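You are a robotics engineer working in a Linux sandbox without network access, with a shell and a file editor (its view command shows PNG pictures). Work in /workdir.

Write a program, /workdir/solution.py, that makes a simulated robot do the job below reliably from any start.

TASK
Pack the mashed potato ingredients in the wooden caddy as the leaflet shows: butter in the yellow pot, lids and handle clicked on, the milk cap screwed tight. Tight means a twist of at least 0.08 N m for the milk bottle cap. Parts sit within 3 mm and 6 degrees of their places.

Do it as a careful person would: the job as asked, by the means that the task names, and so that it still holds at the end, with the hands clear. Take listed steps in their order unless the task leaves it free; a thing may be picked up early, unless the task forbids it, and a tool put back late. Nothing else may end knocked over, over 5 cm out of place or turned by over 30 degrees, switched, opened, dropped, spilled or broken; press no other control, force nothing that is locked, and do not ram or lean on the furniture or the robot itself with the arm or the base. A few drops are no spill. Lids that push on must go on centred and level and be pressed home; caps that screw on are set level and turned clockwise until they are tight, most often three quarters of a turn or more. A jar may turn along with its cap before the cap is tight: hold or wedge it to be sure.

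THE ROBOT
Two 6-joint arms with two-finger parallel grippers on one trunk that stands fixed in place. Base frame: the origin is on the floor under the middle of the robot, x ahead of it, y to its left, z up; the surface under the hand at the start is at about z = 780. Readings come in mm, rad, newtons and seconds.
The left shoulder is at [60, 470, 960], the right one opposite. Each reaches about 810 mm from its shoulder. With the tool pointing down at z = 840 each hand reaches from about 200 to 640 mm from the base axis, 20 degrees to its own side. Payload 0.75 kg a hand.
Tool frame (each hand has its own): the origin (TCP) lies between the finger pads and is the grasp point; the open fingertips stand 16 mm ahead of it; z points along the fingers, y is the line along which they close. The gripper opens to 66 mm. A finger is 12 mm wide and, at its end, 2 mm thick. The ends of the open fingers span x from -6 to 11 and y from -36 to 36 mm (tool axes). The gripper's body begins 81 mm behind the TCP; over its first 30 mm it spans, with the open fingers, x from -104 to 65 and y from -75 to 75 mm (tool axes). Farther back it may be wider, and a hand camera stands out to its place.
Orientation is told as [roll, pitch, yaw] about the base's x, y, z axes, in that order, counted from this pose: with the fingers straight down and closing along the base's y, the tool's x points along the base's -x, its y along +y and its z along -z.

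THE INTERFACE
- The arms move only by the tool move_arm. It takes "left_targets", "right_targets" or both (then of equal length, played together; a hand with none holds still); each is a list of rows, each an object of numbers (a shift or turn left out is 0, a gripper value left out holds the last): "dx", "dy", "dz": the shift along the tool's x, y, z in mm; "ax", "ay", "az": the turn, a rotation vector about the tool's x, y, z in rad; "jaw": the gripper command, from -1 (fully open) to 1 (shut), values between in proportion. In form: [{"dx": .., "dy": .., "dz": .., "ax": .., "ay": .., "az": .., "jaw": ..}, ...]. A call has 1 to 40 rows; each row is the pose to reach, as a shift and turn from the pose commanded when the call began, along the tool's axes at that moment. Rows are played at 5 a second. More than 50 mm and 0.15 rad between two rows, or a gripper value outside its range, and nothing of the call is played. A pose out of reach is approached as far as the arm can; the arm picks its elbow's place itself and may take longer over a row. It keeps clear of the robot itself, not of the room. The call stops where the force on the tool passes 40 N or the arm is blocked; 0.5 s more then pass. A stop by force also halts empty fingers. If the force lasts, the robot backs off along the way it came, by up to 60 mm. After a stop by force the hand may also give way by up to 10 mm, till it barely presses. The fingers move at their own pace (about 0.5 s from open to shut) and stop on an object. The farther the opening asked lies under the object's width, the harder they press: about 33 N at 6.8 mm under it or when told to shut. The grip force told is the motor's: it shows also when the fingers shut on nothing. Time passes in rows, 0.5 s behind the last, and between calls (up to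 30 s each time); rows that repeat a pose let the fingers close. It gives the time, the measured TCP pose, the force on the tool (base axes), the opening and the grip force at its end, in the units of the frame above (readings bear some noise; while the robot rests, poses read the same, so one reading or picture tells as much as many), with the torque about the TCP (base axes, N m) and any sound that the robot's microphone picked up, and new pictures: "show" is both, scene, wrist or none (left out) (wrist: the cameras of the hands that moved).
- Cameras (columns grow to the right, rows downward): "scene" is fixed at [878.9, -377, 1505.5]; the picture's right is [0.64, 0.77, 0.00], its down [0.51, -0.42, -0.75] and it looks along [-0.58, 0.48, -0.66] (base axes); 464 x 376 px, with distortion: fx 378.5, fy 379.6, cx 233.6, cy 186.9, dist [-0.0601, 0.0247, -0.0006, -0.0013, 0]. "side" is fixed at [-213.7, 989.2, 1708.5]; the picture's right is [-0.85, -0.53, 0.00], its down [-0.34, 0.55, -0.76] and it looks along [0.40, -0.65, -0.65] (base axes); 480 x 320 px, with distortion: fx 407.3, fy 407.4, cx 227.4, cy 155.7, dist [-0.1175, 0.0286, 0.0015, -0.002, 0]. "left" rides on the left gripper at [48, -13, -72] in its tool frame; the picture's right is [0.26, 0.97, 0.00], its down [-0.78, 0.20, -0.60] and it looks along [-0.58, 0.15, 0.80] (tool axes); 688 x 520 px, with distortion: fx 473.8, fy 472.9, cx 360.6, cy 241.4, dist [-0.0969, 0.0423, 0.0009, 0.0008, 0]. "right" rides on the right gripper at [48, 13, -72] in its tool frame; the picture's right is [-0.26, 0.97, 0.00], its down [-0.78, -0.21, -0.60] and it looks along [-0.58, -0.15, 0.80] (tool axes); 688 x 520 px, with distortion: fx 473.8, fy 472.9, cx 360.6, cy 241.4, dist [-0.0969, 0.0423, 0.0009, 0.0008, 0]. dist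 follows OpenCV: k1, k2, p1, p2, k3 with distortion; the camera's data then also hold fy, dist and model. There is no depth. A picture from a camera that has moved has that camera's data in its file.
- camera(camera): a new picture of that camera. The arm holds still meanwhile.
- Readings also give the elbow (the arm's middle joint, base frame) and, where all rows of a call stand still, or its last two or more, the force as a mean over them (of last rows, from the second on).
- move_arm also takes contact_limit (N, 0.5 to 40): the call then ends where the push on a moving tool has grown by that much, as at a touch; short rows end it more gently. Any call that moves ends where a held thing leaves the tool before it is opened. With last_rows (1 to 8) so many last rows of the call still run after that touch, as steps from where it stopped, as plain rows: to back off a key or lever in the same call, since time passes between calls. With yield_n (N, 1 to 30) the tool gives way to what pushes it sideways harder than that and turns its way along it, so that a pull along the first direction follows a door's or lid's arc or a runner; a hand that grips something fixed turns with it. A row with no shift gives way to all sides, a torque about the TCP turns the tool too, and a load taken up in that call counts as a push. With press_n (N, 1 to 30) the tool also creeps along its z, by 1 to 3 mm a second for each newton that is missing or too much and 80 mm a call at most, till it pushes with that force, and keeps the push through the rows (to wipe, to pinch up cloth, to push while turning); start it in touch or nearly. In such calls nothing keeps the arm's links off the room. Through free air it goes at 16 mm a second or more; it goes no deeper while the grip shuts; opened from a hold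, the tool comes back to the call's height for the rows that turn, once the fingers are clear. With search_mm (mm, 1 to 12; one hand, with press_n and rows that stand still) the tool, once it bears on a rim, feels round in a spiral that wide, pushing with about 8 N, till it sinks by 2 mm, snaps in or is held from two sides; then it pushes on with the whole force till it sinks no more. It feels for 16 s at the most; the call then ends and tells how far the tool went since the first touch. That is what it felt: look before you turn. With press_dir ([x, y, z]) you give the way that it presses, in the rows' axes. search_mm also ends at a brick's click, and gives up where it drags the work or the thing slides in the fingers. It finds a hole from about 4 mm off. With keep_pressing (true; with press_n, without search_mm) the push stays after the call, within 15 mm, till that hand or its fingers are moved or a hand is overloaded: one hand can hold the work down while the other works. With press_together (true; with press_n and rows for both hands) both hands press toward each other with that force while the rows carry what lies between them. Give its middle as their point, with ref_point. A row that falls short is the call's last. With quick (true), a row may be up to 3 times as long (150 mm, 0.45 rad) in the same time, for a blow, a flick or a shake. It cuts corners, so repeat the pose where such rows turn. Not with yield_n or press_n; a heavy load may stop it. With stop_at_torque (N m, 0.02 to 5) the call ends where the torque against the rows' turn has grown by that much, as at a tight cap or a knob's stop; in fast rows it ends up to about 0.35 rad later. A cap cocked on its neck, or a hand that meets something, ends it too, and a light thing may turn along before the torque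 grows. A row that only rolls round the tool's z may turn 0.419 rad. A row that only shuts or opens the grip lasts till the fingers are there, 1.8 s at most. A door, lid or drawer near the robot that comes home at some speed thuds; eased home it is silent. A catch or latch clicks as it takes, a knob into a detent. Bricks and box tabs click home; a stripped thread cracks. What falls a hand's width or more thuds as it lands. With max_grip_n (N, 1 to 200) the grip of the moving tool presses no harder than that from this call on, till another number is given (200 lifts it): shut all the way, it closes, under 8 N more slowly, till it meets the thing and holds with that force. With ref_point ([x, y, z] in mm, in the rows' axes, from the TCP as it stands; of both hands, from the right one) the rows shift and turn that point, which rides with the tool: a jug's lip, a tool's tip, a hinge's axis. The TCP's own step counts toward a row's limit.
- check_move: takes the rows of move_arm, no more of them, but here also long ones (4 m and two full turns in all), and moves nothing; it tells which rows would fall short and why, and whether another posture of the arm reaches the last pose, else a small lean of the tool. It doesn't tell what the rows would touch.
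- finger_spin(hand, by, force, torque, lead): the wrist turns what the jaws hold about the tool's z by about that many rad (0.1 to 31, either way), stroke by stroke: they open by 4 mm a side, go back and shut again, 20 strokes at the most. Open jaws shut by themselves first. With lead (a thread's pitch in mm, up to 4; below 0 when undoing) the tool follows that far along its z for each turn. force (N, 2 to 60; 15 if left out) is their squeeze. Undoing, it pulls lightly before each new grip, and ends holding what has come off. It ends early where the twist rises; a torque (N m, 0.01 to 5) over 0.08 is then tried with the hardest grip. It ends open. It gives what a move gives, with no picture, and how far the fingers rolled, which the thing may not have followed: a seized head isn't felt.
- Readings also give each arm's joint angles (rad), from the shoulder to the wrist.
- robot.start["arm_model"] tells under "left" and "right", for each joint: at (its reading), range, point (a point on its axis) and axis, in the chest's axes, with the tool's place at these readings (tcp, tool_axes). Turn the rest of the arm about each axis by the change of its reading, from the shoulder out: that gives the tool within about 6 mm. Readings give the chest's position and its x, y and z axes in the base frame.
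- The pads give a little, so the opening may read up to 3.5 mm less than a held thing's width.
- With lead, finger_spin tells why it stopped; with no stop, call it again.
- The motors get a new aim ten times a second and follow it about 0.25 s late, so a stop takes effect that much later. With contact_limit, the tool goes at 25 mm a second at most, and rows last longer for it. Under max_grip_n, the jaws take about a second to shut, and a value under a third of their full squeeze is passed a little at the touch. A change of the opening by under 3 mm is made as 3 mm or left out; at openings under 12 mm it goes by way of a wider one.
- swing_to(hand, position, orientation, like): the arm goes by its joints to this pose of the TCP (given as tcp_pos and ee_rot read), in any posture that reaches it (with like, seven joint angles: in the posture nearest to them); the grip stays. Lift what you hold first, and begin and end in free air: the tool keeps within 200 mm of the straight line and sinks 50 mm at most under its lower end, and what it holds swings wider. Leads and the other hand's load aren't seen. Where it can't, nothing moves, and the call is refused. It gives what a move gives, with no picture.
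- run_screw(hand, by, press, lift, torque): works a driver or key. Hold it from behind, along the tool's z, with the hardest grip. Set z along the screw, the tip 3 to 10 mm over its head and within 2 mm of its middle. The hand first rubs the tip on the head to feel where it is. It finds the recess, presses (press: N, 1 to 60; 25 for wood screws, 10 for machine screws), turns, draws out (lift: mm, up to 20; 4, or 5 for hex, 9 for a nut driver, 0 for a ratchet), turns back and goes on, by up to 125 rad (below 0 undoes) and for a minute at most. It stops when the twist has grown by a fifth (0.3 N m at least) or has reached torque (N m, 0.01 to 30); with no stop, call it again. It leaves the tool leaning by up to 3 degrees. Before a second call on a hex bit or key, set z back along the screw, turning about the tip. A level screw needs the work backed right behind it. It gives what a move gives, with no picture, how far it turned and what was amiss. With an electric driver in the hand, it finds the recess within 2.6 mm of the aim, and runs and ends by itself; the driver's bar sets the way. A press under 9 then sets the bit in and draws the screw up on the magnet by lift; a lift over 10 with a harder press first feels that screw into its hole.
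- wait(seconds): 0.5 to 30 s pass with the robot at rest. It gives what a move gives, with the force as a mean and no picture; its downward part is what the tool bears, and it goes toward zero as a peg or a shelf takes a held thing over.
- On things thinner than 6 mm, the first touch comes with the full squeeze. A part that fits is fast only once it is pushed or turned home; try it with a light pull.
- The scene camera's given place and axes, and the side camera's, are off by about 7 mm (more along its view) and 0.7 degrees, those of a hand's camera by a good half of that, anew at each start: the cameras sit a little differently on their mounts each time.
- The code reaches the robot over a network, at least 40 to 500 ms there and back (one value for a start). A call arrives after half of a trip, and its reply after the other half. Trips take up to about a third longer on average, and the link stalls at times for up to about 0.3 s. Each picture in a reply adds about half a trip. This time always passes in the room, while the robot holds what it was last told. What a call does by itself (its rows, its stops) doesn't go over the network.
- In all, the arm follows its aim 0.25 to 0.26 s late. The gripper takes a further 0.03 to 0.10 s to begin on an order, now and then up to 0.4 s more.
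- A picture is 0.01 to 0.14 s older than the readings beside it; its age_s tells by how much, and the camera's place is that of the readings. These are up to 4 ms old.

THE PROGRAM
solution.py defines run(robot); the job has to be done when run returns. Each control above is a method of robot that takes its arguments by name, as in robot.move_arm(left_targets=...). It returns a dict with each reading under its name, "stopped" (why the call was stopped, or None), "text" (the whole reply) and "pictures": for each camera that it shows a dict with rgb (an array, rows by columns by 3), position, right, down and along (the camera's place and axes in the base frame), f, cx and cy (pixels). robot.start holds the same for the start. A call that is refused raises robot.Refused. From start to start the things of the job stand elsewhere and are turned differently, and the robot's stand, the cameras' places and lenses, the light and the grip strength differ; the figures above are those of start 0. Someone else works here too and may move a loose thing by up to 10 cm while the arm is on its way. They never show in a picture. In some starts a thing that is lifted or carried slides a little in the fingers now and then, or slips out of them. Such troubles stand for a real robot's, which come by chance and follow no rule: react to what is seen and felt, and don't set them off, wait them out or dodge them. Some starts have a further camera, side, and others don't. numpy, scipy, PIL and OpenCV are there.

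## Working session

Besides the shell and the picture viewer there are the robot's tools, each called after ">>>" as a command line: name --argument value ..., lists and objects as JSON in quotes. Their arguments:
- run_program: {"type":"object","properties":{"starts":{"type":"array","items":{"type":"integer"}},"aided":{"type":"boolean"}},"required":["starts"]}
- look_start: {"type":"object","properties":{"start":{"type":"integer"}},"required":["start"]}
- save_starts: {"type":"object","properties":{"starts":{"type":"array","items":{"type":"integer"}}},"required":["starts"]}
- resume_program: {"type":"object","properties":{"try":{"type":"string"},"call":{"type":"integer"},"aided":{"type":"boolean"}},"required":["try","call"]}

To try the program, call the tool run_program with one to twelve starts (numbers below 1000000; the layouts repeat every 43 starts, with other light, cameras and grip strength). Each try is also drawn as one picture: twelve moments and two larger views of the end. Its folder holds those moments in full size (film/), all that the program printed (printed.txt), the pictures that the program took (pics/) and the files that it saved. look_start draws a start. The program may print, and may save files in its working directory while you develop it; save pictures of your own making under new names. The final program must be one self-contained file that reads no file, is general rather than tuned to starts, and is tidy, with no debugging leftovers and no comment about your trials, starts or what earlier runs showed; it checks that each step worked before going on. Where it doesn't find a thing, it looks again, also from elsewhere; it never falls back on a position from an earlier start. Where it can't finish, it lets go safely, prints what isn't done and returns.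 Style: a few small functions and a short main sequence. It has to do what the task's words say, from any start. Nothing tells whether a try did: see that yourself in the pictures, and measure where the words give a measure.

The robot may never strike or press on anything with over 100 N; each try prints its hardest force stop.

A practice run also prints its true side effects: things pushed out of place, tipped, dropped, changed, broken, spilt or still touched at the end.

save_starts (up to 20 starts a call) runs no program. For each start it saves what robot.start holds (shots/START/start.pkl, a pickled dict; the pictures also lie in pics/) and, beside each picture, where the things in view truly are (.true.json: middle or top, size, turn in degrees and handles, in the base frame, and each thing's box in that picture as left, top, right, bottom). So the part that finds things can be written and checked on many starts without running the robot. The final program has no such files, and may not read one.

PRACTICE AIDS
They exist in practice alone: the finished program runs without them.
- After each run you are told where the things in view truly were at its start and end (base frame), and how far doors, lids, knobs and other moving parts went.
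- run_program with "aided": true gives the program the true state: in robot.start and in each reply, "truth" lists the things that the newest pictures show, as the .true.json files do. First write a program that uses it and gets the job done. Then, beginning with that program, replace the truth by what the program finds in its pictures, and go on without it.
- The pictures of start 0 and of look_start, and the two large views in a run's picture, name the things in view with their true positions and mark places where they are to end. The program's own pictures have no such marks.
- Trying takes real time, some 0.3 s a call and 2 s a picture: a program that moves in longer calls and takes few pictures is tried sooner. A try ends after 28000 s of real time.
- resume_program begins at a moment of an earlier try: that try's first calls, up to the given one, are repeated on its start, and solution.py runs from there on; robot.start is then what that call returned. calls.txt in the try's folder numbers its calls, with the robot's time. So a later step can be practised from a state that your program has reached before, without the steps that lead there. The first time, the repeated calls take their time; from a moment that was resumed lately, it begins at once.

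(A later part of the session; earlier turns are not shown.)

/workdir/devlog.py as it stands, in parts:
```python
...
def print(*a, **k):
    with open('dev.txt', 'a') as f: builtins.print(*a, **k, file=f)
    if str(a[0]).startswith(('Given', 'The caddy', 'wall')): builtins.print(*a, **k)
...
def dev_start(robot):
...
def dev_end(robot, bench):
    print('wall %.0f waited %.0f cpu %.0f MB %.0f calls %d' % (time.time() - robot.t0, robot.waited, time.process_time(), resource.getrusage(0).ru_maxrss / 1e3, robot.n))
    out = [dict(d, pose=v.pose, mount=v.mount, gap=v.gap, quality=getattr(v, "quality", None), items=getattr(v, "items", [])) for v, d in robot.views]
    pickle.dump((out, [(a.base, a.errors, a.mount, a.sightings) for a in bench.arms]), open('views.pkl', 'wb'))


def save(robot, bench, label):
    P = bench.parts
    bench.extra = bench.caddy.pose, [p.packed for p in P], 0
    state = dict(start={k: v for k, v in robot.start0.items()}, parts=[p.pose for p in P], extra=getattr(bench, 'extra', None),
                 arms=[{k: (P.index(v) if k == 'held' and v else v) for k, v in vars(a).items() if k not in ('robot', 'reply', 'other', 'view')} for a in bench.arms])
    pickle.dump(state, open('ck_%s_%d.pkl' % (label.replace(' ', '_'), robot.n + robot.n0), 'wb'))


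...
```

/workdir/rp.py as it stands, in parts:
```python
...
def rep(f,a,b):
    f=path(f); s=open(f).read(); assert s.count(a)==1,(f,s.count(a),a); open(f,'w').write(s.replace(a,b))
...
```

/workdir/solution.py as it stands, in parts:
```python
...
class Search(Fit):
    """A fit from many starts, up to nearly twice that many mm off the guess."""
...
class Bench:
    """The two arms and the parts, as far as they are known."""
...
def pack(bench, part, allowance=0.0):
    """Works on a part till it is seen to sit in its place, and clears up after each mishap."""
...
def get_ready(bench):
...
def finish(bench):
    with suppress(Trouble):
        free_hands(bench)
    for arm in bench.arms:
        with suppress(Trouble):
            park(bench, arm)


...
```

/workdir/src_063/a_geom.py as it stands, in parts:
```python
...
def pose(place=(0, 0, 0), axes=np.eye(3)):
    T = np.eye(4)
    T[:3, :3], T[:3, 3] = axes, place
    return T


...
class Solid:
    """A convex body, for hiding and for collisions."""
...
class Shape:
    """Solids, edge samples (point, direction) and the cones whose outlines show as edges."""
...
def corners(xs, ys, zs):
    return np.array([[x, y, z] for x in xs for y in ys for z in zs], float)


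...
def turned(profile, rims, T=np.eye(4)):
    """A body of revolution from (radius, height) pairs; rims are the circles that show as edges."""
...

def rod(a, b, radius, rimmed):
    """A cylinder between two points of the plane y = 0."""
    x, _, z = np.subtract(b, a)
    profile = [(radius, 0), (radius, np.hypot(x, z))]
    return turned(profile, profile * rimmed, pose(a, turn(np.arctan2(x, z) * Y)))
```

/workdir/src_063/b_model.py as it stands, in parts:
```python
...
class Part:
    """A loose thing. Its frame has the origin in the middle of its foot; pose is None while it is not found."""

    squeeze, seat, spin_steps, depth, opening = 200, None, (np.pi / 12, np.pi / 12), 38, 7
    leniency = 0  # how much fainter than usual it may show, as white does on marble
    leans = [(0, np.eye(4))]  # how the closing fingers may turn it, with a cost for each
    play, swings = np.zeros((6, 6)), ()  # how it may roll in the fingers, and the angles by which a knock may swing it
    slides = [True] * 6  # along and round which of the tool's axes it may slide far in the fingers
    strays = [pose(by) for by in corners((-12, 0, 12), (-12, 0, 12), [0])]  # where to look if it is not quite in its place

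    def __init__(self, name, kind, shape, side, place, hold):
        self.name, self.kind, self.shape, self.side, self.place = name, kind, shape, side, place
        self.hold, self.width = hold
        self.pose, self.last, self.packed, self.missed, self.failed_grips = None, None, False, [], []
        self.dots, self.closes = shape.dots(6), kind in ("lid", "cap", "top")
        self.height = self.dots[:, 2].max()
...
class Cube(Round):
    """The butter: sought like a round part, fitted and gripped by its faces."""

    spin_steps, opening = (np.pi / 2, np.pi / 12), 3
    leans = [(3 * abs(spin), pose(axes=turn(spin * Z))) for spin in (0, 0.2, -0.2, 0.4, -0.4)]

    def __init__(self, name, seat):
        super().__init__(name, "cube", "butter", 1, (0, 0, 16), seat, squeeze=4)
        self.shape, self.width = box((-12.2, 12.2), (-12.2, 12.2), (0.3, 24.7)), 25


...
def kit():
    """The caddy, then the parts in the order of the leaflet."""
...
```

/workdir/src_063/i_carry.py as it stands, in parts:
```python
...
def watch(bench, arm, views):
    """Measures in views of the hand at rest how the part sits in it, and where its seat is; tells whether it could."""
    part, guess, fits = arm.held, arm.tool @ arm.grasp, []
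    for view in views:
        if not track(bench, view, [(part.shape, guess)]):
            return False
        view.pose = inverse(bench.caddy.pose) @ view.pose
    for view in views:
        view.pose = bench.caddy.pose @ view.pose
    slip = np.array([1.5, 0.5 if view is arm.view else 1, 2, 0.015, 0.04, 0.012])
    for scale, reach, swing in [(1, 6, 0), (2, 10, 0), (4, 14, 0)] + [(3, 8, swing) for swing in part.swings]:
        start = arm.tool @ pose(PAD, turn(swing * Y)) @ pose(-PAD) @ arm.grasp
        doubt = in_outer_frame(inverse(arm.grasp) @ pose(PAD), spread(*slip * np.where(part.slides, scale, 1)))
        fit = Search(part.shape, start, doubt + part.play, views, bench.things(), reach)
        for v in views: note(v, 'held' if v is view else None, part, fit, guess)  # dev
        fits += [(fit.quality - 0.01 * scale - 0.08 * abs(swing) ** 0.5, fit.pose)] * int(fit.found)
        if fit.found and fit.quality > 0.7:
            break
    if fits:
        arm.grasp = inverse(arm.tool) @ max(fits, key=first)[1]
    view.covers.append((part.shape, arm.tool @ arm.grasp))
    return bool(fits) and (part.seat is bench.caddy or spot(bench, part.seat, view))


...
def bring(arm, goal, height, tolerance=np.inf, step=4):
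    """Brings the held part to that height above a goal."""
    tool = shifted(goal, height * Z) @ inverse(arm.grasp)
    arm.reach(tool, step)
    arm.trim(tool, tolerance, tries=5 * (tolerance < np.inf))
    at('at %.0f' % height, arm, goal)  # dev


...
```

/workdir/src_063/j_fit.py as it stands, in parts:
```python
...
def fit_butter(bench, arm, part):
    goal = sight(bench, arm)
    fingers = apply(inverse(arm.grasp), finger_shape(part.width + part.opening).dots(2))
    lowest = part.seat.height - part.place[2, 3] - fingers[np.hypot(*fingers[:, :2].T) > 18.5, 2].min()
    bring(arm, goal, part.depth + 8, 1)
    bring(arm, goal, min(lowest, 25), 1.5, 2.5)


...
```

View /workdir/v/a.png

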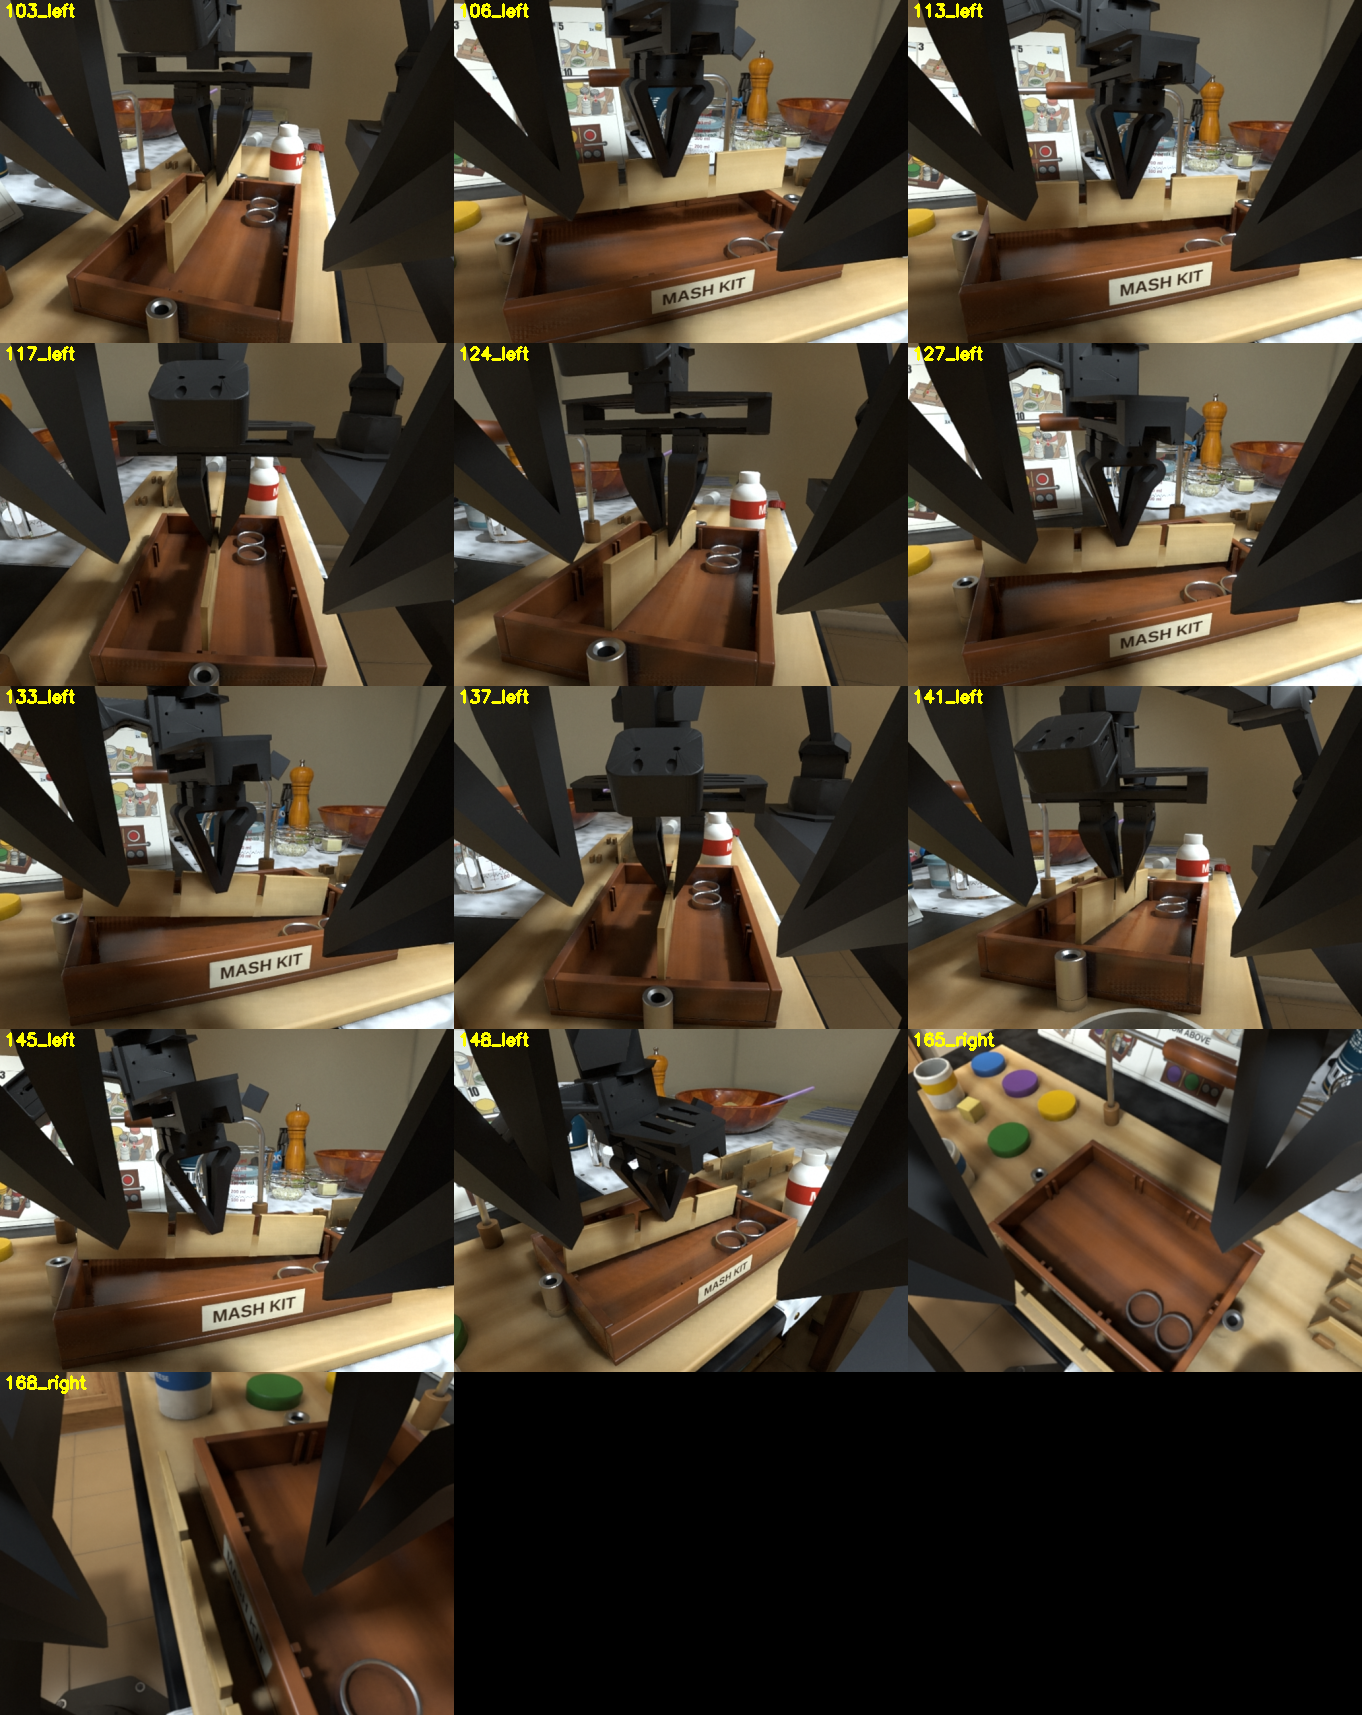

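```bash
cd /workdir && python3 - <<'E'
from rp import *
rep('src/a_geom.py','''def rod(a, b, radius, rimmed):''','''def rounded_cube(size, radius, T):
    """A cube about the origin of T whose edges are rounded, so that only its outline shows."""
    half = size / 2 - radius
    edges = [T @ pose(axes=np.roll(np.eye(3), k, 0)) @ pose(at) for k in range(3)
             for at in corners((-half, half), (-half, half), [0])]
    rods = sum((turned([(radius, -half), (radius, half)], [], edge) for edge in edges), Shape())
    return Shape([Solid(np.vstack([solid.corners for solid in rods.solids]))], cones=rods.cones)


def rod(a, b, radius, rimmed):''')
rep('src/b_model.py','''    slides = [True] * 6  # along''','''    detail = None  # a finer shape, for measuring it in the fingers
    slides = [True] * 6  # along''')
rep('src/b_model.py','''    spin_steps, opening = (np.pi / 2, np.pi / 12), 3
''','''    spin_steps, opening, detail = (np.pi / 2, np.pi / 12), 3, rounded_cube(24.6, 1.5, pose(12.5 * Z))
''')
rep('src/i_carry.py','fit = Search(part.shape, start, doubt + part.play','fit = Search(part.detail or part.shape, start, doubt + part.play')
rep('src/j_fit.py','bring(arm, goal, min(lowest, 25), 1.5, 2.5)','bring(arm, goal, min(lowest, 25), 0.8, 2.5)')
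E
cat > t_j.py <<'E'


WALL = 2400


def run(robot):
    robot = dev_start(robot); bench = Bench(robot)
    named = {part.name: part for part in bench.parts}
    try:
        get_ready(bench)
        for part in (named['yellow pot'], named['butter']):
            save(robot, bench, part.name)
            pack(bench, part)
        print("The caddy has its butter.")
    except Trouble as t:
        print("Given up", t)
    finally:
        finish(bench)
        dev_end(robot, bench)
E
./build.sh t_j.py && python3 -c "import lib; print(len(lib.kit()))"
```

```text
2249 solution.py
20
```

>>> run_program --starts '[123,186,112,61,53,11,106,141,60,62,47,166]' --aided true

```text
start 123: the program ran to its end; ended at 324 s after 102 calls; force stops 0; side effects: none; picture: runs/064_start123/film.png
truly, at the start (base frame, mm): long divider middle [510.0, -230.0, 811.0], turned -90.0 degrees; short divider middle [465.0, -230.0, 811.0], turned -90.0 degrees; short divider middle [420.0, -230.0, 811.0], turned -90.0 degrees; garlic pot middle [280.0, 443.0, 820.0], turned 135.0 degrees; celery leaves pot middle [303.0, 340.0, 820.0], turned -90.0 degrees; cream cheese pot middle [303.0, 255.0, 820.0], turned -90.0 degrees; butter pot middle [393.0, 458.0, 820.0], turned -59.0 degrees; butter cube middle [393.0, 340.0, 804.0], turned -78.0 degrees; small milk bottle middle [313.0, -145.0, 837.0], turned -90.0 degrees; salt shaker middle [301.0, -424.0, 811.0], turned 37.0 degrees; pepper shaker middle [358.0, -332.0, 823.0], turned -90.0 degrees; purple pot lid middle [483.0, 340.0, 798.0], turned -90.0 degrees; green pot lid middle [393.0, 255.0, 798.0], turned -90.0 degrees; blue pot lid middle [496.0, 477.0, 796.0], turned 97.0 degrees; yellow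 pot lid middle [483.0, 255.0, 798.0], turned -90.0 degrees; milk bottle cap middle [376.0, -380.0, 795.0], turned 0.0 degrees
truly, at the end (base frame, mm): long divider middle [510.0, -230.0, 811.0], turned -90.0 degrees; short divider middle [465.0, -230.0, 811.0], turned -90.0 degrees; short divider middle [420.0, -230.0, 811.0], turned -90.0 degrees; garlic pot middle [280.0, 443.0, 820.0], turned 135.0 degrees; celery leaves pot middle [303.0, 340.0, 820.0], turned -90.0 degrees; cream cheese pot middle [303.0, 255.0, 820.0], turned -90.0 degrees; butter pot middle [404.0, 50.0, 826.0], turned -155.0 degrees; butter cube middle [404.0, 51.0, 826.0], turned -180.0 degrees; small milk bottle middle [313.0, -145.0, 837.0], turned -90.0 degrees; salt shaker middle [301.0, -424.0, 811.0], turned 37.0 degrees; pepper shaker middle [358.0, -332.0, 823.0], turned -90.0 degrees; purple pot lid middle [483.0, 340.0, 798.0], turned -90.0 degrees; green pot lid middle [393.0, 255.0, 798.0], turned -90.0 degrees; blue pot lid middle [496.0, 477.0, 796.0], turned 97.0 degrees; yellow pot lid middle [483.0, 255.0, 798.0], turned -90.0 degrees; milk bottle cap middle [376.0, -380.0, 795.0], turned 0.0 degrees
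The caddy has its butter.
wall 712 waited 295 cpu 107 MB 306 calls 102

start 186: the program ran to its end; ended at 345 s after 109 calls; force stops 0; side effects: none; picture: runs/064_start186/film.png
truly, at the start (base frame, mm): long divider middle [460.0, -330.0, 811.0], turned -90.0 degrees; short divider middle [415.0, -330.0, 811.0], turned -90.0 degrees; short divider middle [370.0, -330.0, 811.0], turned -90.0 degrees; garlic pot middle [253.0, 325.0, 820.0], turned -90.0 degrees; celery leaves pot middle [253.0, 240.0, 820.0], turned -90.0 degrees; cream cheese pot middle [253.0, 155.0, 820.0], turned -90.0 degrees; butter pot middle [355.0, 337.0, 820.0], turned -53.0 degrees; butter cube middle [343.0, 240.0, 804.0], turned -78.0 degrees; small milk bottle middle [263.0, -245.0, 837.0], turned -90.0 degrees; salt shaker middle [308.0, -370.0, 823.0], turned -90.0 degrees; pepper shaker middle [348.0, -512.0, 811.0], turned -116.0 degrees; purple pot lid middle [433.0, 240.0, 798.0], turned -90.0 degrees; green pot lid middle [343.0, 155.0, 798.0], turned -90.0 degrees; blue pot lid middle [433.0, 325.0, 798.0], turned -90.0 degrees; yellow pot lid middle [433.0, 155.0, 798.0], turned -90.0 degrees; milk bottle cap middle [271.0, -501.0, 787.0], turned 51.0 degrees
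truly, at the end (base frame, mm): long divider middle [460.0, -330.0, 811.0], turned -90.0 degrees; short divider middle [415.0, -330.0, 811.0], turned -90.0 degrees; short divider middle [370.0, -330.0, 811.0], turned -90.0 degrees; garlic pot middle [253.0, 325.0, 820.0], turned -90.0 degrees; celery leaves pot middle [253.0, 240.0, 820.0], turned -90.0 degrees; cream cheese pot middle [253.0, 155.0, 820.0], turned -90.0 degrees; butter pot middle [355.0, -51.0, 826.0], turned -107.0 degrees; butter cube middle [356.0, -53.0, 826.0], turned -60.0 degrees; small milk bottle middle [263.0, -245.0, 837.0], turned -90.0 degrees; salt shaker middle [308.0, -370.0, 823.0], turned -90.0 degrees; pepper shaker middle [348.0, -512.0, 811.0], turned -116.0 degrees; purple pot lid middle [433.0, 240.0, 798.0], turned -90.0 degrees; green pot lid middle [343.0, 155.0, 798.0], turned -90.0 degrees; blue pot lid middle [433.0, 325.0, 798.0], turned -90.0 degrees; yellow pot lid middle [433.0, 155.0, 798.0], turned -90.0 degrees; milk bottle cap middle [271.0, -501.0, 787.0], turned 51.0 degrees
The caddy has its butter.
wall 651 waited 321 cpu 72 MB 303 calls 109

start 112: the program ran to its end; ended at 349 s after 114 calls; force stops 0; side effects: none; picture: runs/064_start112/film.png
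truly, at the start (base frame, mm): long divider middle [610.0, -230.0, 811.0], turned -90.0 degrees; short divider middle [565.0, -230.0, 811.0], turned -90.0 degrees; short divider middle [520.0, -230.0, 811.0], turned -90.0 degrees; garlic pot middle [382.0, 451.0, 820.0], turned -144.0 degrees; celery leaves pot middle [403.0, 340.0, 820.0], turned -90.0 degrees; cream cheese pot middle [403.0, 255.0, 820.0], turned -90.0 degrees; butter pot middle [498.0, 446.0, 820.0], turned -75.0 degrees; butter cube middle [493.0, 340.0, 804.0], turned -78.0 degrees; small milk bottle middle [413.0, -145.0, 837.0], turned -90.0 degrees; salt shaker middle [458.0, -270.0, 823.0], turned -90.0 degrees; pepper shaker middle [458.0, -332.0, 823.0], turned -90.0 degrees; purple pot lid middle [583.0, 340.0, 798.0], turned -90.0 degrees; green pot lid middle [493.0, 255.0, 798.0], turned -90.0 degrees; blue pot lid middle [596.0, 479.0, 796.0], turned 163.0 degrees; yellow pot lid middle [583.0, 255.0, 798.0], turned -90.0 degrees; milk bottle cap middle [398.0, -215.0, 799.0], turned -90.0 degrees
truly, at the end (base frame, mm): long divider middle [610.0, -230.0, 811.0], turned -90.0 degrees; short divider middle [565.0, -230.0, 811.0], turned -90.0 degrees; short divider middle [520.0, -230.0, 811.0], turned -90.0 degrees; garlic pot middle [382.0, 451.0, 820.0], turned -144.0 degrees; celery leaves pot middle [403.0, 340.0, 820.0], turned -90.0 degrees; cream cheese pot middle [403.0, 255.0, 820.0], turned -90.0 degrees; butter pot middle [505.0, 50.0, 826.0], turned -113.0 degrees; butter cube middle [508.0, 51.0, 826.0], turned -135.0 degrees; small milk bottle middle [413.0, -145.0, 837.0], turned -90.0 degrees; salt shaker middle [458.0, -270.0, 823.0], turned -90.0 degrees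; pepper shaker middle [458.0, -332.0, 823.0], turned -90.0 degrees; purple pot lid middle [583.0, 340.0, 798.0], turned -90.0 degrees; green pot lid middle [493.0, 255.0, 798.0], turned -90.0 degrees; blue pot lid middle [596.0, 479.0, 796.0], turned 163.0 degrees; yellow pot lid middle [583.0, 255.0, 798.0], turned -90.0 degrees; milk bottle cap middle [398.0, -215.0, 799.0], turned -90.0 degrees
The caddy has its butter.
wall 721 waited 326 cpu 95 MB 304 calls 114

start 61: the program ran to its end; ended at 316 s after 108 calls; force stops 0; side effects: none; picture: runs/064_start61/film.png
truly, at the start (base frame, mm): long divider middle [610.0, -230.0, 811.0], turned -90.0 degrees; short divider middle [565.0, -230.0, 811.0], turned -90.0 degrees; short divider middle [520.0, -230.0, 811.0], turned -90.0 degrees; garlic pot middle [387.0, 466.0, 820.0], turned 35.0 degrees; celery leaves pot middle [403.0, 340.0, 820.0], turned -90.0 degrees; cream cheese pot middle [403.0, 255.0, 820.0], turned -90.0 degrees; butter pot middle [479.0, 463.0, 820.0], turned -124.0 degrees; butter cube middle [493.0, 340.0, 804.0], turned -78.0 degrees; small milk bottle middle [413.0, -145.0, 837.0], turned -90.0 degrees; salt shaker middle [357.0, -9.0, 823.0], turned -103.0 degrees; pepper shaker middle [368.0, -421.0, 794.0], turned -179.0 degrees; purple pot lid middle [583.0, 340.0, 798.0], turned -90.0 degrees; green pot lid middle [493.0, 255.0, 798.0], turned -90.0 degrees; blue pot lid middle [572.0, 453.0, 798.0], turned 160.0 degrees; yellow pot lid middle [583.0, 255.0, 798.0], turned -90.0 degrees; milk bottle cap middle [398.0, -215.0, 799.0], turned -90.0 degrees
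truly, at the end (base frame, mm): long divider middle [610.0, -230.0, 811.0], turned -90.0 degrees; short divider middle [565.0, -230.0, 811.0], turned -90.0 degrees; short divider middle [520.0, -230.0, 811.0], turned -90.0 degrees; garlic pot middle [387.0, 466.0, 820.0], turned 35.0 degrees; celery leaves pot middle [403.0, 340.0, 820.0], turned -90.0 degrees; cream cheese pot middle [403.0, 255.0, 820.0], turned -90.0 degrees; butter pot middle [505.0, 50.0, 826.0], turned -136.0 degrees; butter cube middle [506.0, 48.0, 826.0], turned -134.0 degrees; small milk bottle middle [413.0, -145.0, 837.0], turned -90.0 degrees; salt shaker middle [357.0, -9.0, 823.0], turned -103.0 degrees; pepper shaker middle [368.0, -421.0, 794.0], turned -179.0 degrees; purple pot lid middle [583.0, 340.0, 798.0], turned -90.0 degrees; green pot lid middle [493.0, 255.0, 798.0], turned -90.0 degrees; blue pot lid middle [572.0, 453.0, 798.0], turned 160.0 degrees; yellow pot lid middle [583.0, 255.0, 798.0], turned -90.0 degrees; milk bottle cap middle [398.0, -215.0, 799.0], turned -90.0 degrees
The caddy has its butter.
wall 716 waited 295 cpu 98 MB 309 calls 108

start 53: the program ran to its end; ended at 318 s after 102 calls; force stops 0; side effects: none; picture: runs/064_start53/film.png
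truly, at the start (base frame, mm): long divider middle [510.0, -280.0, 811.0], turned -90.0 degrees; short divider middle [465.0, -280.0, 811.0], turned -90.0 degrees; short divider middle [420.0, -280.0, 811.0], turned -90.0 degrees; garlic pot middle [308.0, 395.0, 820.0], turned 153.0 degrees; celery leaves pot middle [303.0, 290.0, 820.0], turned -90.0 degrees; cream cheese pot middle [303.0, 205.0, 820.0], turned -90.0 degrees; butter pot middle [403.0, 373.0, 820.0], turned 67.0 degrees; butter cube middle [393.0, 290.0, 804.0], turned -78.0 degrees; small milk bottle middle [313.0, -195.0, 837.0], turned -90.0 degrees; salt shaker middle [349.0, -466.0, 811.0], turned 82.0 degrees; pepper shaker middle [415.0, -466.0, 794.0], turned 0.0 degrees; purple pot lid middle [483.0, 290.0, 798.0], turned -90.0 degrees; green pot lid middle [393.0, 205.0, 798.0], turned -90.0 degrees; blue pot lid middle [483.0, 375.0, 798.0], turned -90.0 degrees; yellow pot lid middle [483.0, 205.0, 798.0], turned -90.0 degrees; milk bottle cap middle [298.0, -265.0, 799.0], turned -90.0 degrees
truly, at the end (base frame, mm): long divider middle [510.0, -280.0, 811.0], turned -90.0 degrees; short divider middle [465.0, -280.0, 811.0], turned -90.0 degrees; short divider middle [420.0, -280.0, 811.0], turned -90.0 degrees; garlic pot middle [308.0, 395.0, 820.0], turned 153.0 degrees; celery leaves pot middle [303.0, 290.0, 820.0], turned -90.0 degrees; cream cheese pot middle [303.0, 205.0, 820.0], turned -90.0 degrees; butter pot middle [406.0, 0.0, 826.0], turned 29.0 degrees; butter cube middle [406.0, 1.0, 826.0], turned -136.0 degrees; small milk bottle middle [313.0, -195.0, 837.0], turned -90.0 degrees; salt shaker middle [349.0, -466.0, 811.0], turned 82.0 degrees; pepper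 shaker middle [415.0, -466.0, 794.0], turned 0.0 degrees; purple pot lid middle [483.0, 290.0, 798.0], turned -90.0 degrees; green pot lid middle [393.0, 205.0, 798.0], turned -90.0 degrees; blue pot lid middle [483.0, 375.0, 798.0], turned -90.0 degrees; yellow pot lid middle [483.0, 205.0, 798.0], turned -90.0 degrees; milk bottle cap middle [298.0, -265.0, 799.0], turned -90.0 degrees
The caddy has its butter.
wall 654 waited 289 cpu 84 MB 311 calls 102

start 11: the program ran to its end; ended at 319 s after 104 calls; force stops 0; side effects: none; picture: runs/064_start11/film.png
truly, at the start (base frame, mm): long divider middle [510.0, -280.0, 811.0], turned -90.0 degrees; short divider middle [465.0, -280.0, 811.0], turned -90.0 degrees; short divider middle [420.0, -280.0, 811.0], turned -90.0 degrees; garlic pot middle [303.0, 375.0, 820.0], turned -90.0 degrees; celery leaves pot middle [303.0, 290.0, 820.0], turned -90.0 degrees; cream cheese pot middle [303.0, 205.0, 820.0], turned -90.0 degrees; butter pot middle [393.0, 375.0, 820.0], turned -90.0 degrees; butter cube middle [393.0, 290.0, 804.0], turned -78.0 degrees; small milk bottle middle [313.0, -195.0, 837.0], turned -90.0 degrees; salt shaker middle [416.0, -167.0, 823.0], turned 128.0 degrees; pepper shaker middle [430.0, -469.0, 794.0], turned -179.0 degrees; purple pot lid middle [483.0, 290.0, 798.0], turned -90.0 degrees; green pot lid middle [393.0, 205.0, 798.0], turned -90.0 degrees; blue pot lid middle [483.0, 375.0, 798.0], turned -90.0 degrees; yellow pot lid middle [483.0, 205.0, 798.0], turned -90.0 degrees; milk bottle cap middle [298.0, -265.0, 799.0], turned -90.0 degrees
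truly, at the end (base frame, mm): long divider middle [510.0, -280.0, 811.0], turned -90.0 degrees; short divider middle [465.0, -280.0, 811.0], turned -90.0 degrees; short divider middle [420.0, -280.0, 811.0], turned -90.0 degrees; garlic pot middle [303.0, 375.0, 820.0], turned -90.0 degrees; celery leaves pot middle [303.0, 290.0, 820.0], turned -90.0 degrees; cream cheese pot middle [303.0, 205.0, 820.0], turned -90.0 degrees; butter pot middle [405.0, 0.0, 826.0], turned -97.0 degrees; butter cube middle [405.0, -2.0, 826.0], turned -44.0 degrees; small milk bottle middle [313.0, -195.0, 837.0], turned -90.0 degrees; salt shaker middle [416.0, -167.0, 823.0], turned 128.0 degrees; pepper shaker middle [430.0, -469.0, 794.0], turned -179.0 degrees; purple pot lid middle [483.0, 290.0, 798.0], turned -90.0 degrees; green pot lid middle [393.0, 205.0, 798.0], turned -90.0 degrees; blue pot lid middle [483.0, 375.0, 798.0], turned -90.0 degrees; yellow pot lid middle [483.0, 205.0, 798.0], turned -90.0 degrees; milk bottle cap middle [298.0, -265.0, 799.0], turned -90.0 degrees
The caddy has its butter.
wall 638 waited 301 cpu 79 MB 304 calls 104

start 106: the program ran to its end; ended at 330 s after 105 calls; force stops 0; side effects: none; picture: runs/064_start106/film.png
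truly, at the start (base frame, mm): long divider middle [510.0, -230.0, 811.0], turned -90.0 degrees; short divider middle [465.0, -230.0, 811.0], turned -90.0 degrees; short divider middle [420.0, -230.0, 811.0], turned -90.0 degrees; garlic pot middle [316.0, 518.0, 805.0], turned 180.0 degrees; celery leaves pot middle [303.0, 340.0, 820.0], turned -90.0 degrees; cream cheese pot middle [303.0, 255.0, 820.0], turned -90.0 degrees; butter pot middle [393.0, 425.0, 820.0], turned -90.0 degrees; butter cube middle [538.0, 209.0, 804.0], turned 88.0 degrees; small milk bottle middle [313.0, -145.0, 837.0], turned -90.0 degrees; salt shaker middle [262.0, -401.0, 811.0], turned -152.0 degrees; pepper shaker middle [325.0, -396.0, 811.0], turned 152.0 degrees; purple pot lid middle [483.0, 340.0, 798.0], turned -90.0 degrees; green pot lid middle [393.0, 255.0, 798.0], turned -90.0 degrees; blue pot lid middle [486.0, 465.0, 798.0], turned -26.0 degrees; yellow pot lid middle [483.0, 255.0, 798.0], turned -90.0 degrees; milk bottle cap middle [412.0, -119.0, 799.0], turned -82.0 degrees
truly, at the end (base frame, mm): long divider middle [510.0, -230.0, 811.0], turned -90.0 degrees; short divider middle [465.0, -230.0, 811.0], turned -90.0 degrees; short divider middle [420.0, -230.0, 811.0], turned -90.0 degrees; garlic pot middle [316.0, 518.0, 805.0], turned 180.0 degrees; celery leaves pot middle [303.0, 340.0, 820.0], turned -90.0 degrees; cream cheese pot middle [303.0, 255.0, 820.0], turned -90.0 degrees; butter pot middle [405.0, 49.0, 826.0], turned -162.0 degrees; butter cube middle [405.0, 51.0, 826.0], turned 107.0 degrees; small milk bottle middle [313.0, -145.0, 837.0], turned -90.0 degrees; salt shaker middle [262.0, -401.0, 811.0], turned -152.0 degrees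; pepper shaker middle [325.0, -396.0, 811.0], turned 152.0 degrees; purple pot lid middle [483.0, 340.0, 798.0], turned -90.0 degrees; green pot lid middle [393.0, 255.0, 798.0], turned -90.0 degrees; blue pot lid middle [486.0, 465.0, 798.0], turned -26.0 degrees; yellow pot lid middle [483.0, 255.0, 798.0], turned -90.0 degrees; milk bottle cap middle [412.0, -119.0, 799.0], turned -82.0 degrees
The caddy has its butter.
wall 715 waited 300 cpu 95 MB 306 calls 105

start 141: the program ran to its end; ended at 341 s after 118 calls; force stops 0; side effects: none; picture: runs/064_start141/film.png
truly, at the start (base frame, mm): long divider middle [510.0, -230.0, 811.0], turned -90.0 degrees; short divider middle [465.0, -230.0, 811.0], turned -90.0 degrees; short divider middle [420.0, -230.0, 811.0], turned -90.0 degrees; garlic pot middle [286.0, 422.0, 820.0], turned -9.0 degrees; celery leaves pot middle [303.0, 340.0, 820.0], turned -90.0 degrees; cream cheese pot middle [303.0, 255.0, 820.0], turned -90.0 degrees; butter pot middle [385.0, 415.0, 820.0], turned -55.0 degrees; butter cube middle [393.0, 340.0, 804.0], turned -78.0 degrees; small milk bottle middle [313.0, -145.0, 837.0], turned -90.0 degrees; salt shaker middle [358.0, -270.0, 823.0], turned -90.0 degrees; pepper shaker middle [322.0, -410.0, 811.0], turned 14.0 degrees; purple pot lid middle [483.0, 340.0, 798.0], turned -90.0 degrees; green pot lid middle [393.0, 255.0, 798.0], turned -90.0 degrees; blue pot lid middle [483.0, 466.0, 798.0], turned 101.0 degrees; yellow pot lid middle [483.0, 255.0, 798.0], turned -90.0 degrees; milk bottle cap middle [298.0, -215.0, 799.0], turned -90.0 degrees
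truly, at the end (base frame, mm): long divider middle [510.0, -230.0, 811.0], turned -90.0 degrees; short divider middle [465.0, -230.0, 811.0], turned -90.0 degrees; short divider middle [420.0, -230.0, 811.0], turned -90.0 degrees; garlic pot middle [286.0, 422.0, 820.0], turned -9.0 degrees; celery leaves pot middle [303.0, 340.0, 820.0], turned -90.0 degrees; cream cheese pot middle [303.0, 255.0, 820.0], turned -90.0 degrees; butter pot middle [405.0, 50.0, 826.0], turned -138.0 degrees; butter cube middle [406.0, 49.0, 826.0], turned -180.0 degrees; small milk bottle middle [313.0, -145.0, 837.0], turned -90.0 degrees; salt shaker middle [358.0, -270.0, 823.0], turned -90.0 degrees; pepper shaker middle [322.0, -410.0, 811.0], turned 14.0 degrees; purple pot lid middle [483.0, 340.0, 798.0], turned -90.0 degrees; green pot lid middle [393.0, 255.0, 798.0], turned -90.0 degrees; blue pot lid middle [483.0, 466.0, 798.0], turned 101.0 degrees; yellow pot lid middle [483.0, 255.0, 798.0], turned -90.0 degrees; milk bottle cap middle [298.0, -215.0, 799.0], turned -90.0 degrees
The caddy has its butter.
wall 721 waited 321 cpu 90 MB 304 calls 118

start 60: the program ran to its end; ended at 369 s after 119 calls; force stops 0; side effects: none; picture: runs/064_start60/film.png
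truly, at the start (base frame, mm): long divider middle [610.0, -280.0, 811.0], turned -90.0 degrees; short divider middle [565.0, -280.0, 811.0], turned -90.0 degrees; short divider middle [520.0, -280.0, 811.0], turned -90.0 degrees; garlic pot middle [383.0, 402.0, 820.0], turned 155.0 degrees; celery leaves pot middle [403.0, 290.0, 820.0], turned -90.0 degrees; cream cheese pot middle [403.0, 205.0, 820.0], turned -90.0 degrees; butter pot middle [485.0, 389.0, 820.0], turned -128.0 degrees; butter cube middle [493.0, 290.0, 804.0], turned -78.0 degrees; small milk bottle middle [413.0, -195.0, 837.0], turned -90.0 degrees; salt shaker middle [480.0, -174.0, 823.0], turned -88.0 degrees; pepper shaker middle [458.0, -382.0, 823.0], turned -90.0 degrees; purple pot lid middle [583.0, 290.0, 798.0], turned -90.0 degrees; green pot lid middle [493.0, 205.0, 798.0], turned -90.0 degrees; blue pot lid middle [586.0, 391.0, 798.0], turned -30.0 degrees; yellow pot lid middle [583.0, 205.0, 798.0], turned -90.0 degrees; milk bottle cap middle [398.0, -265.0, 799.0], turned -90.0 degrees
truly, at the end (base frame, mm): long divider middle [610.0, -280.0, 811.0], turned -90.0 degrees; short divider middle [565.0, -280.0, 811.0], turned -90.0 degrees; short divider middle [520.0, -280.0, 811.0], turned -90.0 degrees; garlic pot middle [383.0, 402.0, 820.0], turned 155.0 degrees; celery leaves pot middle [403.0, 290.0, 820.0], turned -90.0 degrees; cream cheese pot middle [403.0, 205.0, 820.0], turned -90.0 degrees; butter pot middle [506.0, -1.0, 826.0], turned -108.0 degrees; butter cube middle [505.0, 0.0, 826.0], turned -45.0 degrees; small milk bottle middle [413.0, -195.0, 837.0], turned -90.0 degrees; salt shaker middle [480.0, -174.0, 823.0], turned -88.0 degrees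; pepper shaker middle [458.0, -382.0, 823.0], turned -90.0 degrees; purple pot lid middle [583.0, 290.0, 798.0], turned -90.0 degrees; green pot lid middle [493.0, 205.0, 798.0], turned -90.0 degrees; blue pot lid middle [586.0, 391.0, 798.0], turned -30.0 degrees; yellow pot lid middle [583.0, 205.0, 798.0], turned -90.0 degrees; milk bottle cap middle [398.0, -265.0, 799.0], turned -90.0 degrees
The caddy has its butter.
wall 779 waited 340 cpu 106 MB 305 calls 119

start 62: the program ran to its end; ended at 335 s after 112 calls; force stops 0; side effects: none; picture: runs/064_start62/film.png
truly, at the start (base frame, mm): long divider middle [560.0, -330.0, 811.0], turned -90.0 degrees; short divider middle [515.0, -330.0, 811.0], turned -90.0 degrees; short divider middle [470.0, -330.0, 811.0], turned -90.0 degrees; garlic pot middle [332.0, 340.0, 820.0], turned 142.0 degrees; celery leaves pot middle [353.0, 240.0, 820.0], turned -90.0 degrees; cream cheese pot middle [353.0, 155.0, 820.0], turned -90.0 degrees; butter pot middle [429.0, 334.0, 820.0], turned 25.0 degrees; butter cube middle [443.0, 240.0, 804.0], turned -78.0 degrees; small milk bottle middle [363.0, -245.0, 837.0], turned -90.0 degrees; salt shaker middle [408.0, -370.0, 823.0], turned -90.0 degrees; pepper shaker middle [492.0, -492.0, 811.0], turned 165.0 degrees; purple pot lid middle [533.0, 240.0, 798.0], turned -90.0 degrees; green pot lid middle [443.0, 155.0, 798.0], turned -90.0 degrees; blue pot lid middle [533.0, 325.0, 798.0], turned -90.0 degrees; yellow pot lid middle [533.0, 155.0, 798.0], turned -90.0 degrees; milk bottle cap middle [348.0, -315.0, 799.0], turned -90.0 degrees
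truly, at the end (base frame, mm): long divider middle [560.0, -330.0, 811.0], turned -90.0 degrees; short divider middle [515.0, -330.0, 811.0], turned -90.0 degrees; short divider middle [470.0, -330.0, 811.0], turned -90.0 degrees; garlic pot middle [332.0, 340.0, 820.0], turned 142.0 degrees; celery leaves pot middle [353.0, 240.0, 820.0], turned -90.0 degrees; cream cheese pot middle [353.0, 155.0, 820.0], turned -90.0 degrees; butter pot middle [455.0, -50.0, 826.0], turned -66.0 degrees; butter cube middle [454.0, -50.0, 826.0], turned -44.0 degrees; small milk bottle middle [363.0, -245.0, 837.0], turned -90.0 degrees; salt shaker middle [408.0, -370.0, 823.0], turned -90.0 degrees; pepper shaker middle [492.0, -492.0, 811.0], turned 165.0 degrees; purple pot lid middle [533.0, 240.0, 798.0], turned -90.0 degrees; green pot lid middle [443.0, 155.0, 798.0], turned -90.0 degrees; blue pot lid middle [533.0, 325.0, 798.0], turned -90.0 degrees; yellow pot lid middle [533.0, 155.0, 798.0], turned -90.0 degrees; milk bottle cap middle [348.0, -315.0, 799.0], turned -90.0 degrees
The caddy has its butter.
wall 643 waited 320 cpu 75 MB 309 calls 112

start 47: the program ran to its end; ended at 375 s after 117 calls; force stops 0; side effects: none; picture: runs/064_start47/film.png
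truly, at the start (base frame, mm): long divider middle [560.0, -330.0, 811.0], turned -90.0 degrees; short divider middle [515.0, -330.0, 811.0], turned -90.0 degrees; short divider middle [470.0, -330.0, 811.0], turned -90.0 degrees; garlic pot middle [328.0, 330.0, 820.0], turned -135.0 degrees; celery leaves pot middle [353.0, 240.0, 820.0], turned -90.0 degrees; cream cheese pot middle [353.0, 155.0, 820.0], turned -90.0 degrees; butter pot middle [444.0, 390.0, 814.0], turned -27.0 degrees; butter cube middle [443.0, 240.0, 804.0], turned -78.0 degrees; small milk bottle middle [363.0, -245.0, 837.0], turned -90.0 degrees; salt shaker middle [408.0, -370.0, 823.0], turned -90.0 degrees; pepper shaker middle [408.0, -432.0, 823.0], turned -90.0 degrees; purple pot lid middle [533.0, 240.0, 798.0], turned -90.0 degrees; green pot lid middle [443.0, 155.0, 798.0], turned -90.0 degrees; blue pot lid middle [444.0, 298.0, 798.0], turned -177.0 degrees; yellow pot lid middle [533.0, 155.0, 798.0], turned -90.0 degrees; milk bottle cap middle [345.0, -529.0, 787.0], turned -155.0 degrees
truly, at the end (base frame, mm): long divider middle [560.0, -330.0, 811.0], turned -90.0 degrees; short divider middle [515.0, -330.0, 811.0], turned -90.0 degrees; short divider middle [470.0, -330.0, 811.0], turned -90.0 degrees; garlic pot middle [328.0, 330.0, 820.0], turned -135.0 degrees; celery leaves pot middle [353.0, 240.0, 820.0], turned -90.0 degrees; cream cheese pot middle [353.0, 155.0, 820.0], turned -90.0 degrees; butter pot middle [454.0, -50.0, 826.0], turned -163.0 degrees; butter cube middle [456.0, -51.0, 826.0], turned -61.0 degrees; small milk bottle middle [363.0, -245.0, 837.0], turned -90.0 degrees; salt shaker middle [408.0, -370.0, 823.0], turned -90.0 degrees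; pepper shaker middle [408.0, -432.0, 823.0], turned -90.0 degrees; purple pot lid middle [533.0, 240.0, 798.0], turned -90.0 degrees; green pot lid middle [443.0, 155.0, 798.0], turned -90.0 degrees; blue pot lid middle [444.0, 298.0, 798.0], turned -178.0 degrees; yellow pot lid middle [533.0, 155.0, 798.0], turned -90.0 degrees; milk bottle cap middle [345.0, -529.0, 787.0], turned -155.0 degrees
The caddy has its butter.
wall 733 waited 354 cpu 90 MB 308 calls 117

start 166: the program ran to its end; ended at 360 s after 104 calls; force stops 0; side effects: none; picture: runs/064_start166/film.png
truly, at the start (base frame, mm): long divider middle [510.0, -230.0, 811.0], turned -90.0 degrees; short divider middle [465.0, -230.0, 811.0], turned -90.0 degrees; short divider middle [420.0, -230.0, 811.0], turned -90.0 degrees; garlic pot middle [280.0, 443.0, 820.0], turned 135.0 degrees; celery leaves pot middle [303.0, 340.0, 820.0], turned -90.0 degrees; cream cheese pot middle [303.0, 255.0, 820.0], turned -90.0 degrees; butter pot middle [393.0, 458.0, 820.0], turned -59.0 degrees; butter cube middle [393.0, 340.0, 804.0], turned -78.0 degrees; small milk bottle middle [313.0, -145.0, 837.0], turned -90.0 degrees; salt shaker middle [301.0, -424.0, 811.0], turned 37.0 degrees; pepper shaker middle [358.0, -332.0, 823.0], turned -90.0 degrees; purple pot lid middle [483.0, 340.0, 798.0], turned -90.0 degrees; green pot lid middle [393.0, 255.0, 798.0], turned -90.0 degrees; blue pot lid middle [496.0, 478.0, 796.0], turned 97.0 degrees; yellow pot lid middle [483.0, 255.0, 798.0], turned -90.0 degrees; milk bottle cap middle [376.0, -380.0, 795.0], turned 0.0 degrees
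truly, at the end (base frame, mm): long divider middle [510.0, -230.0, 811.0], turned -90.0 degrees; short divider middle [465.0, -230.0, 811.0], turned -90.0 degrees; short divider middle [420.0, -230.0, 811.0], turned -90.0 degrees; garlic pot middle [280.0, 443.0, 820.0], turned 135.0 degrees; celery leaves pot middle [303.0, 340.0, 820.0], turned -90.0 degrees; cream cheese pot middle [303.0, 255.0, 820.0], turned -90.0 degrees; butter pot middle [405.0, 50.0, 826.0], turned -151.0 degrees; butter cube middle [404.0, 50.0, 826.0], turned -180.0 degrees; small milk bottle middle [313.0, -145.0, 837.0], turned -90.0 degrees; salt shaker middle [301.0, -424.0, 811.0], turned 37.0 degrees; pepper shaker middle [358.0, -332.0, 823.0], turned -90.0 degrees; purple pot lid middle [483.0, 340.0, 798.0], turned -90.0 degrees; green pot lid middle [393.0, 255.0, 798.0], turned -90.0 degrees; blue pot lid middle [496.0, 478.0, 796.0], turned 97.0 degrees; yellow pot lid middle [483.0, 255.0, 798.0], turned -90.0 degrees; milk bottle cap middle [376.0, -380.0, 795.0], turned 0.0 degrees
The caddy has its butter.
wall 774 waited 335 cpu 106 MB 306 calls 104
```

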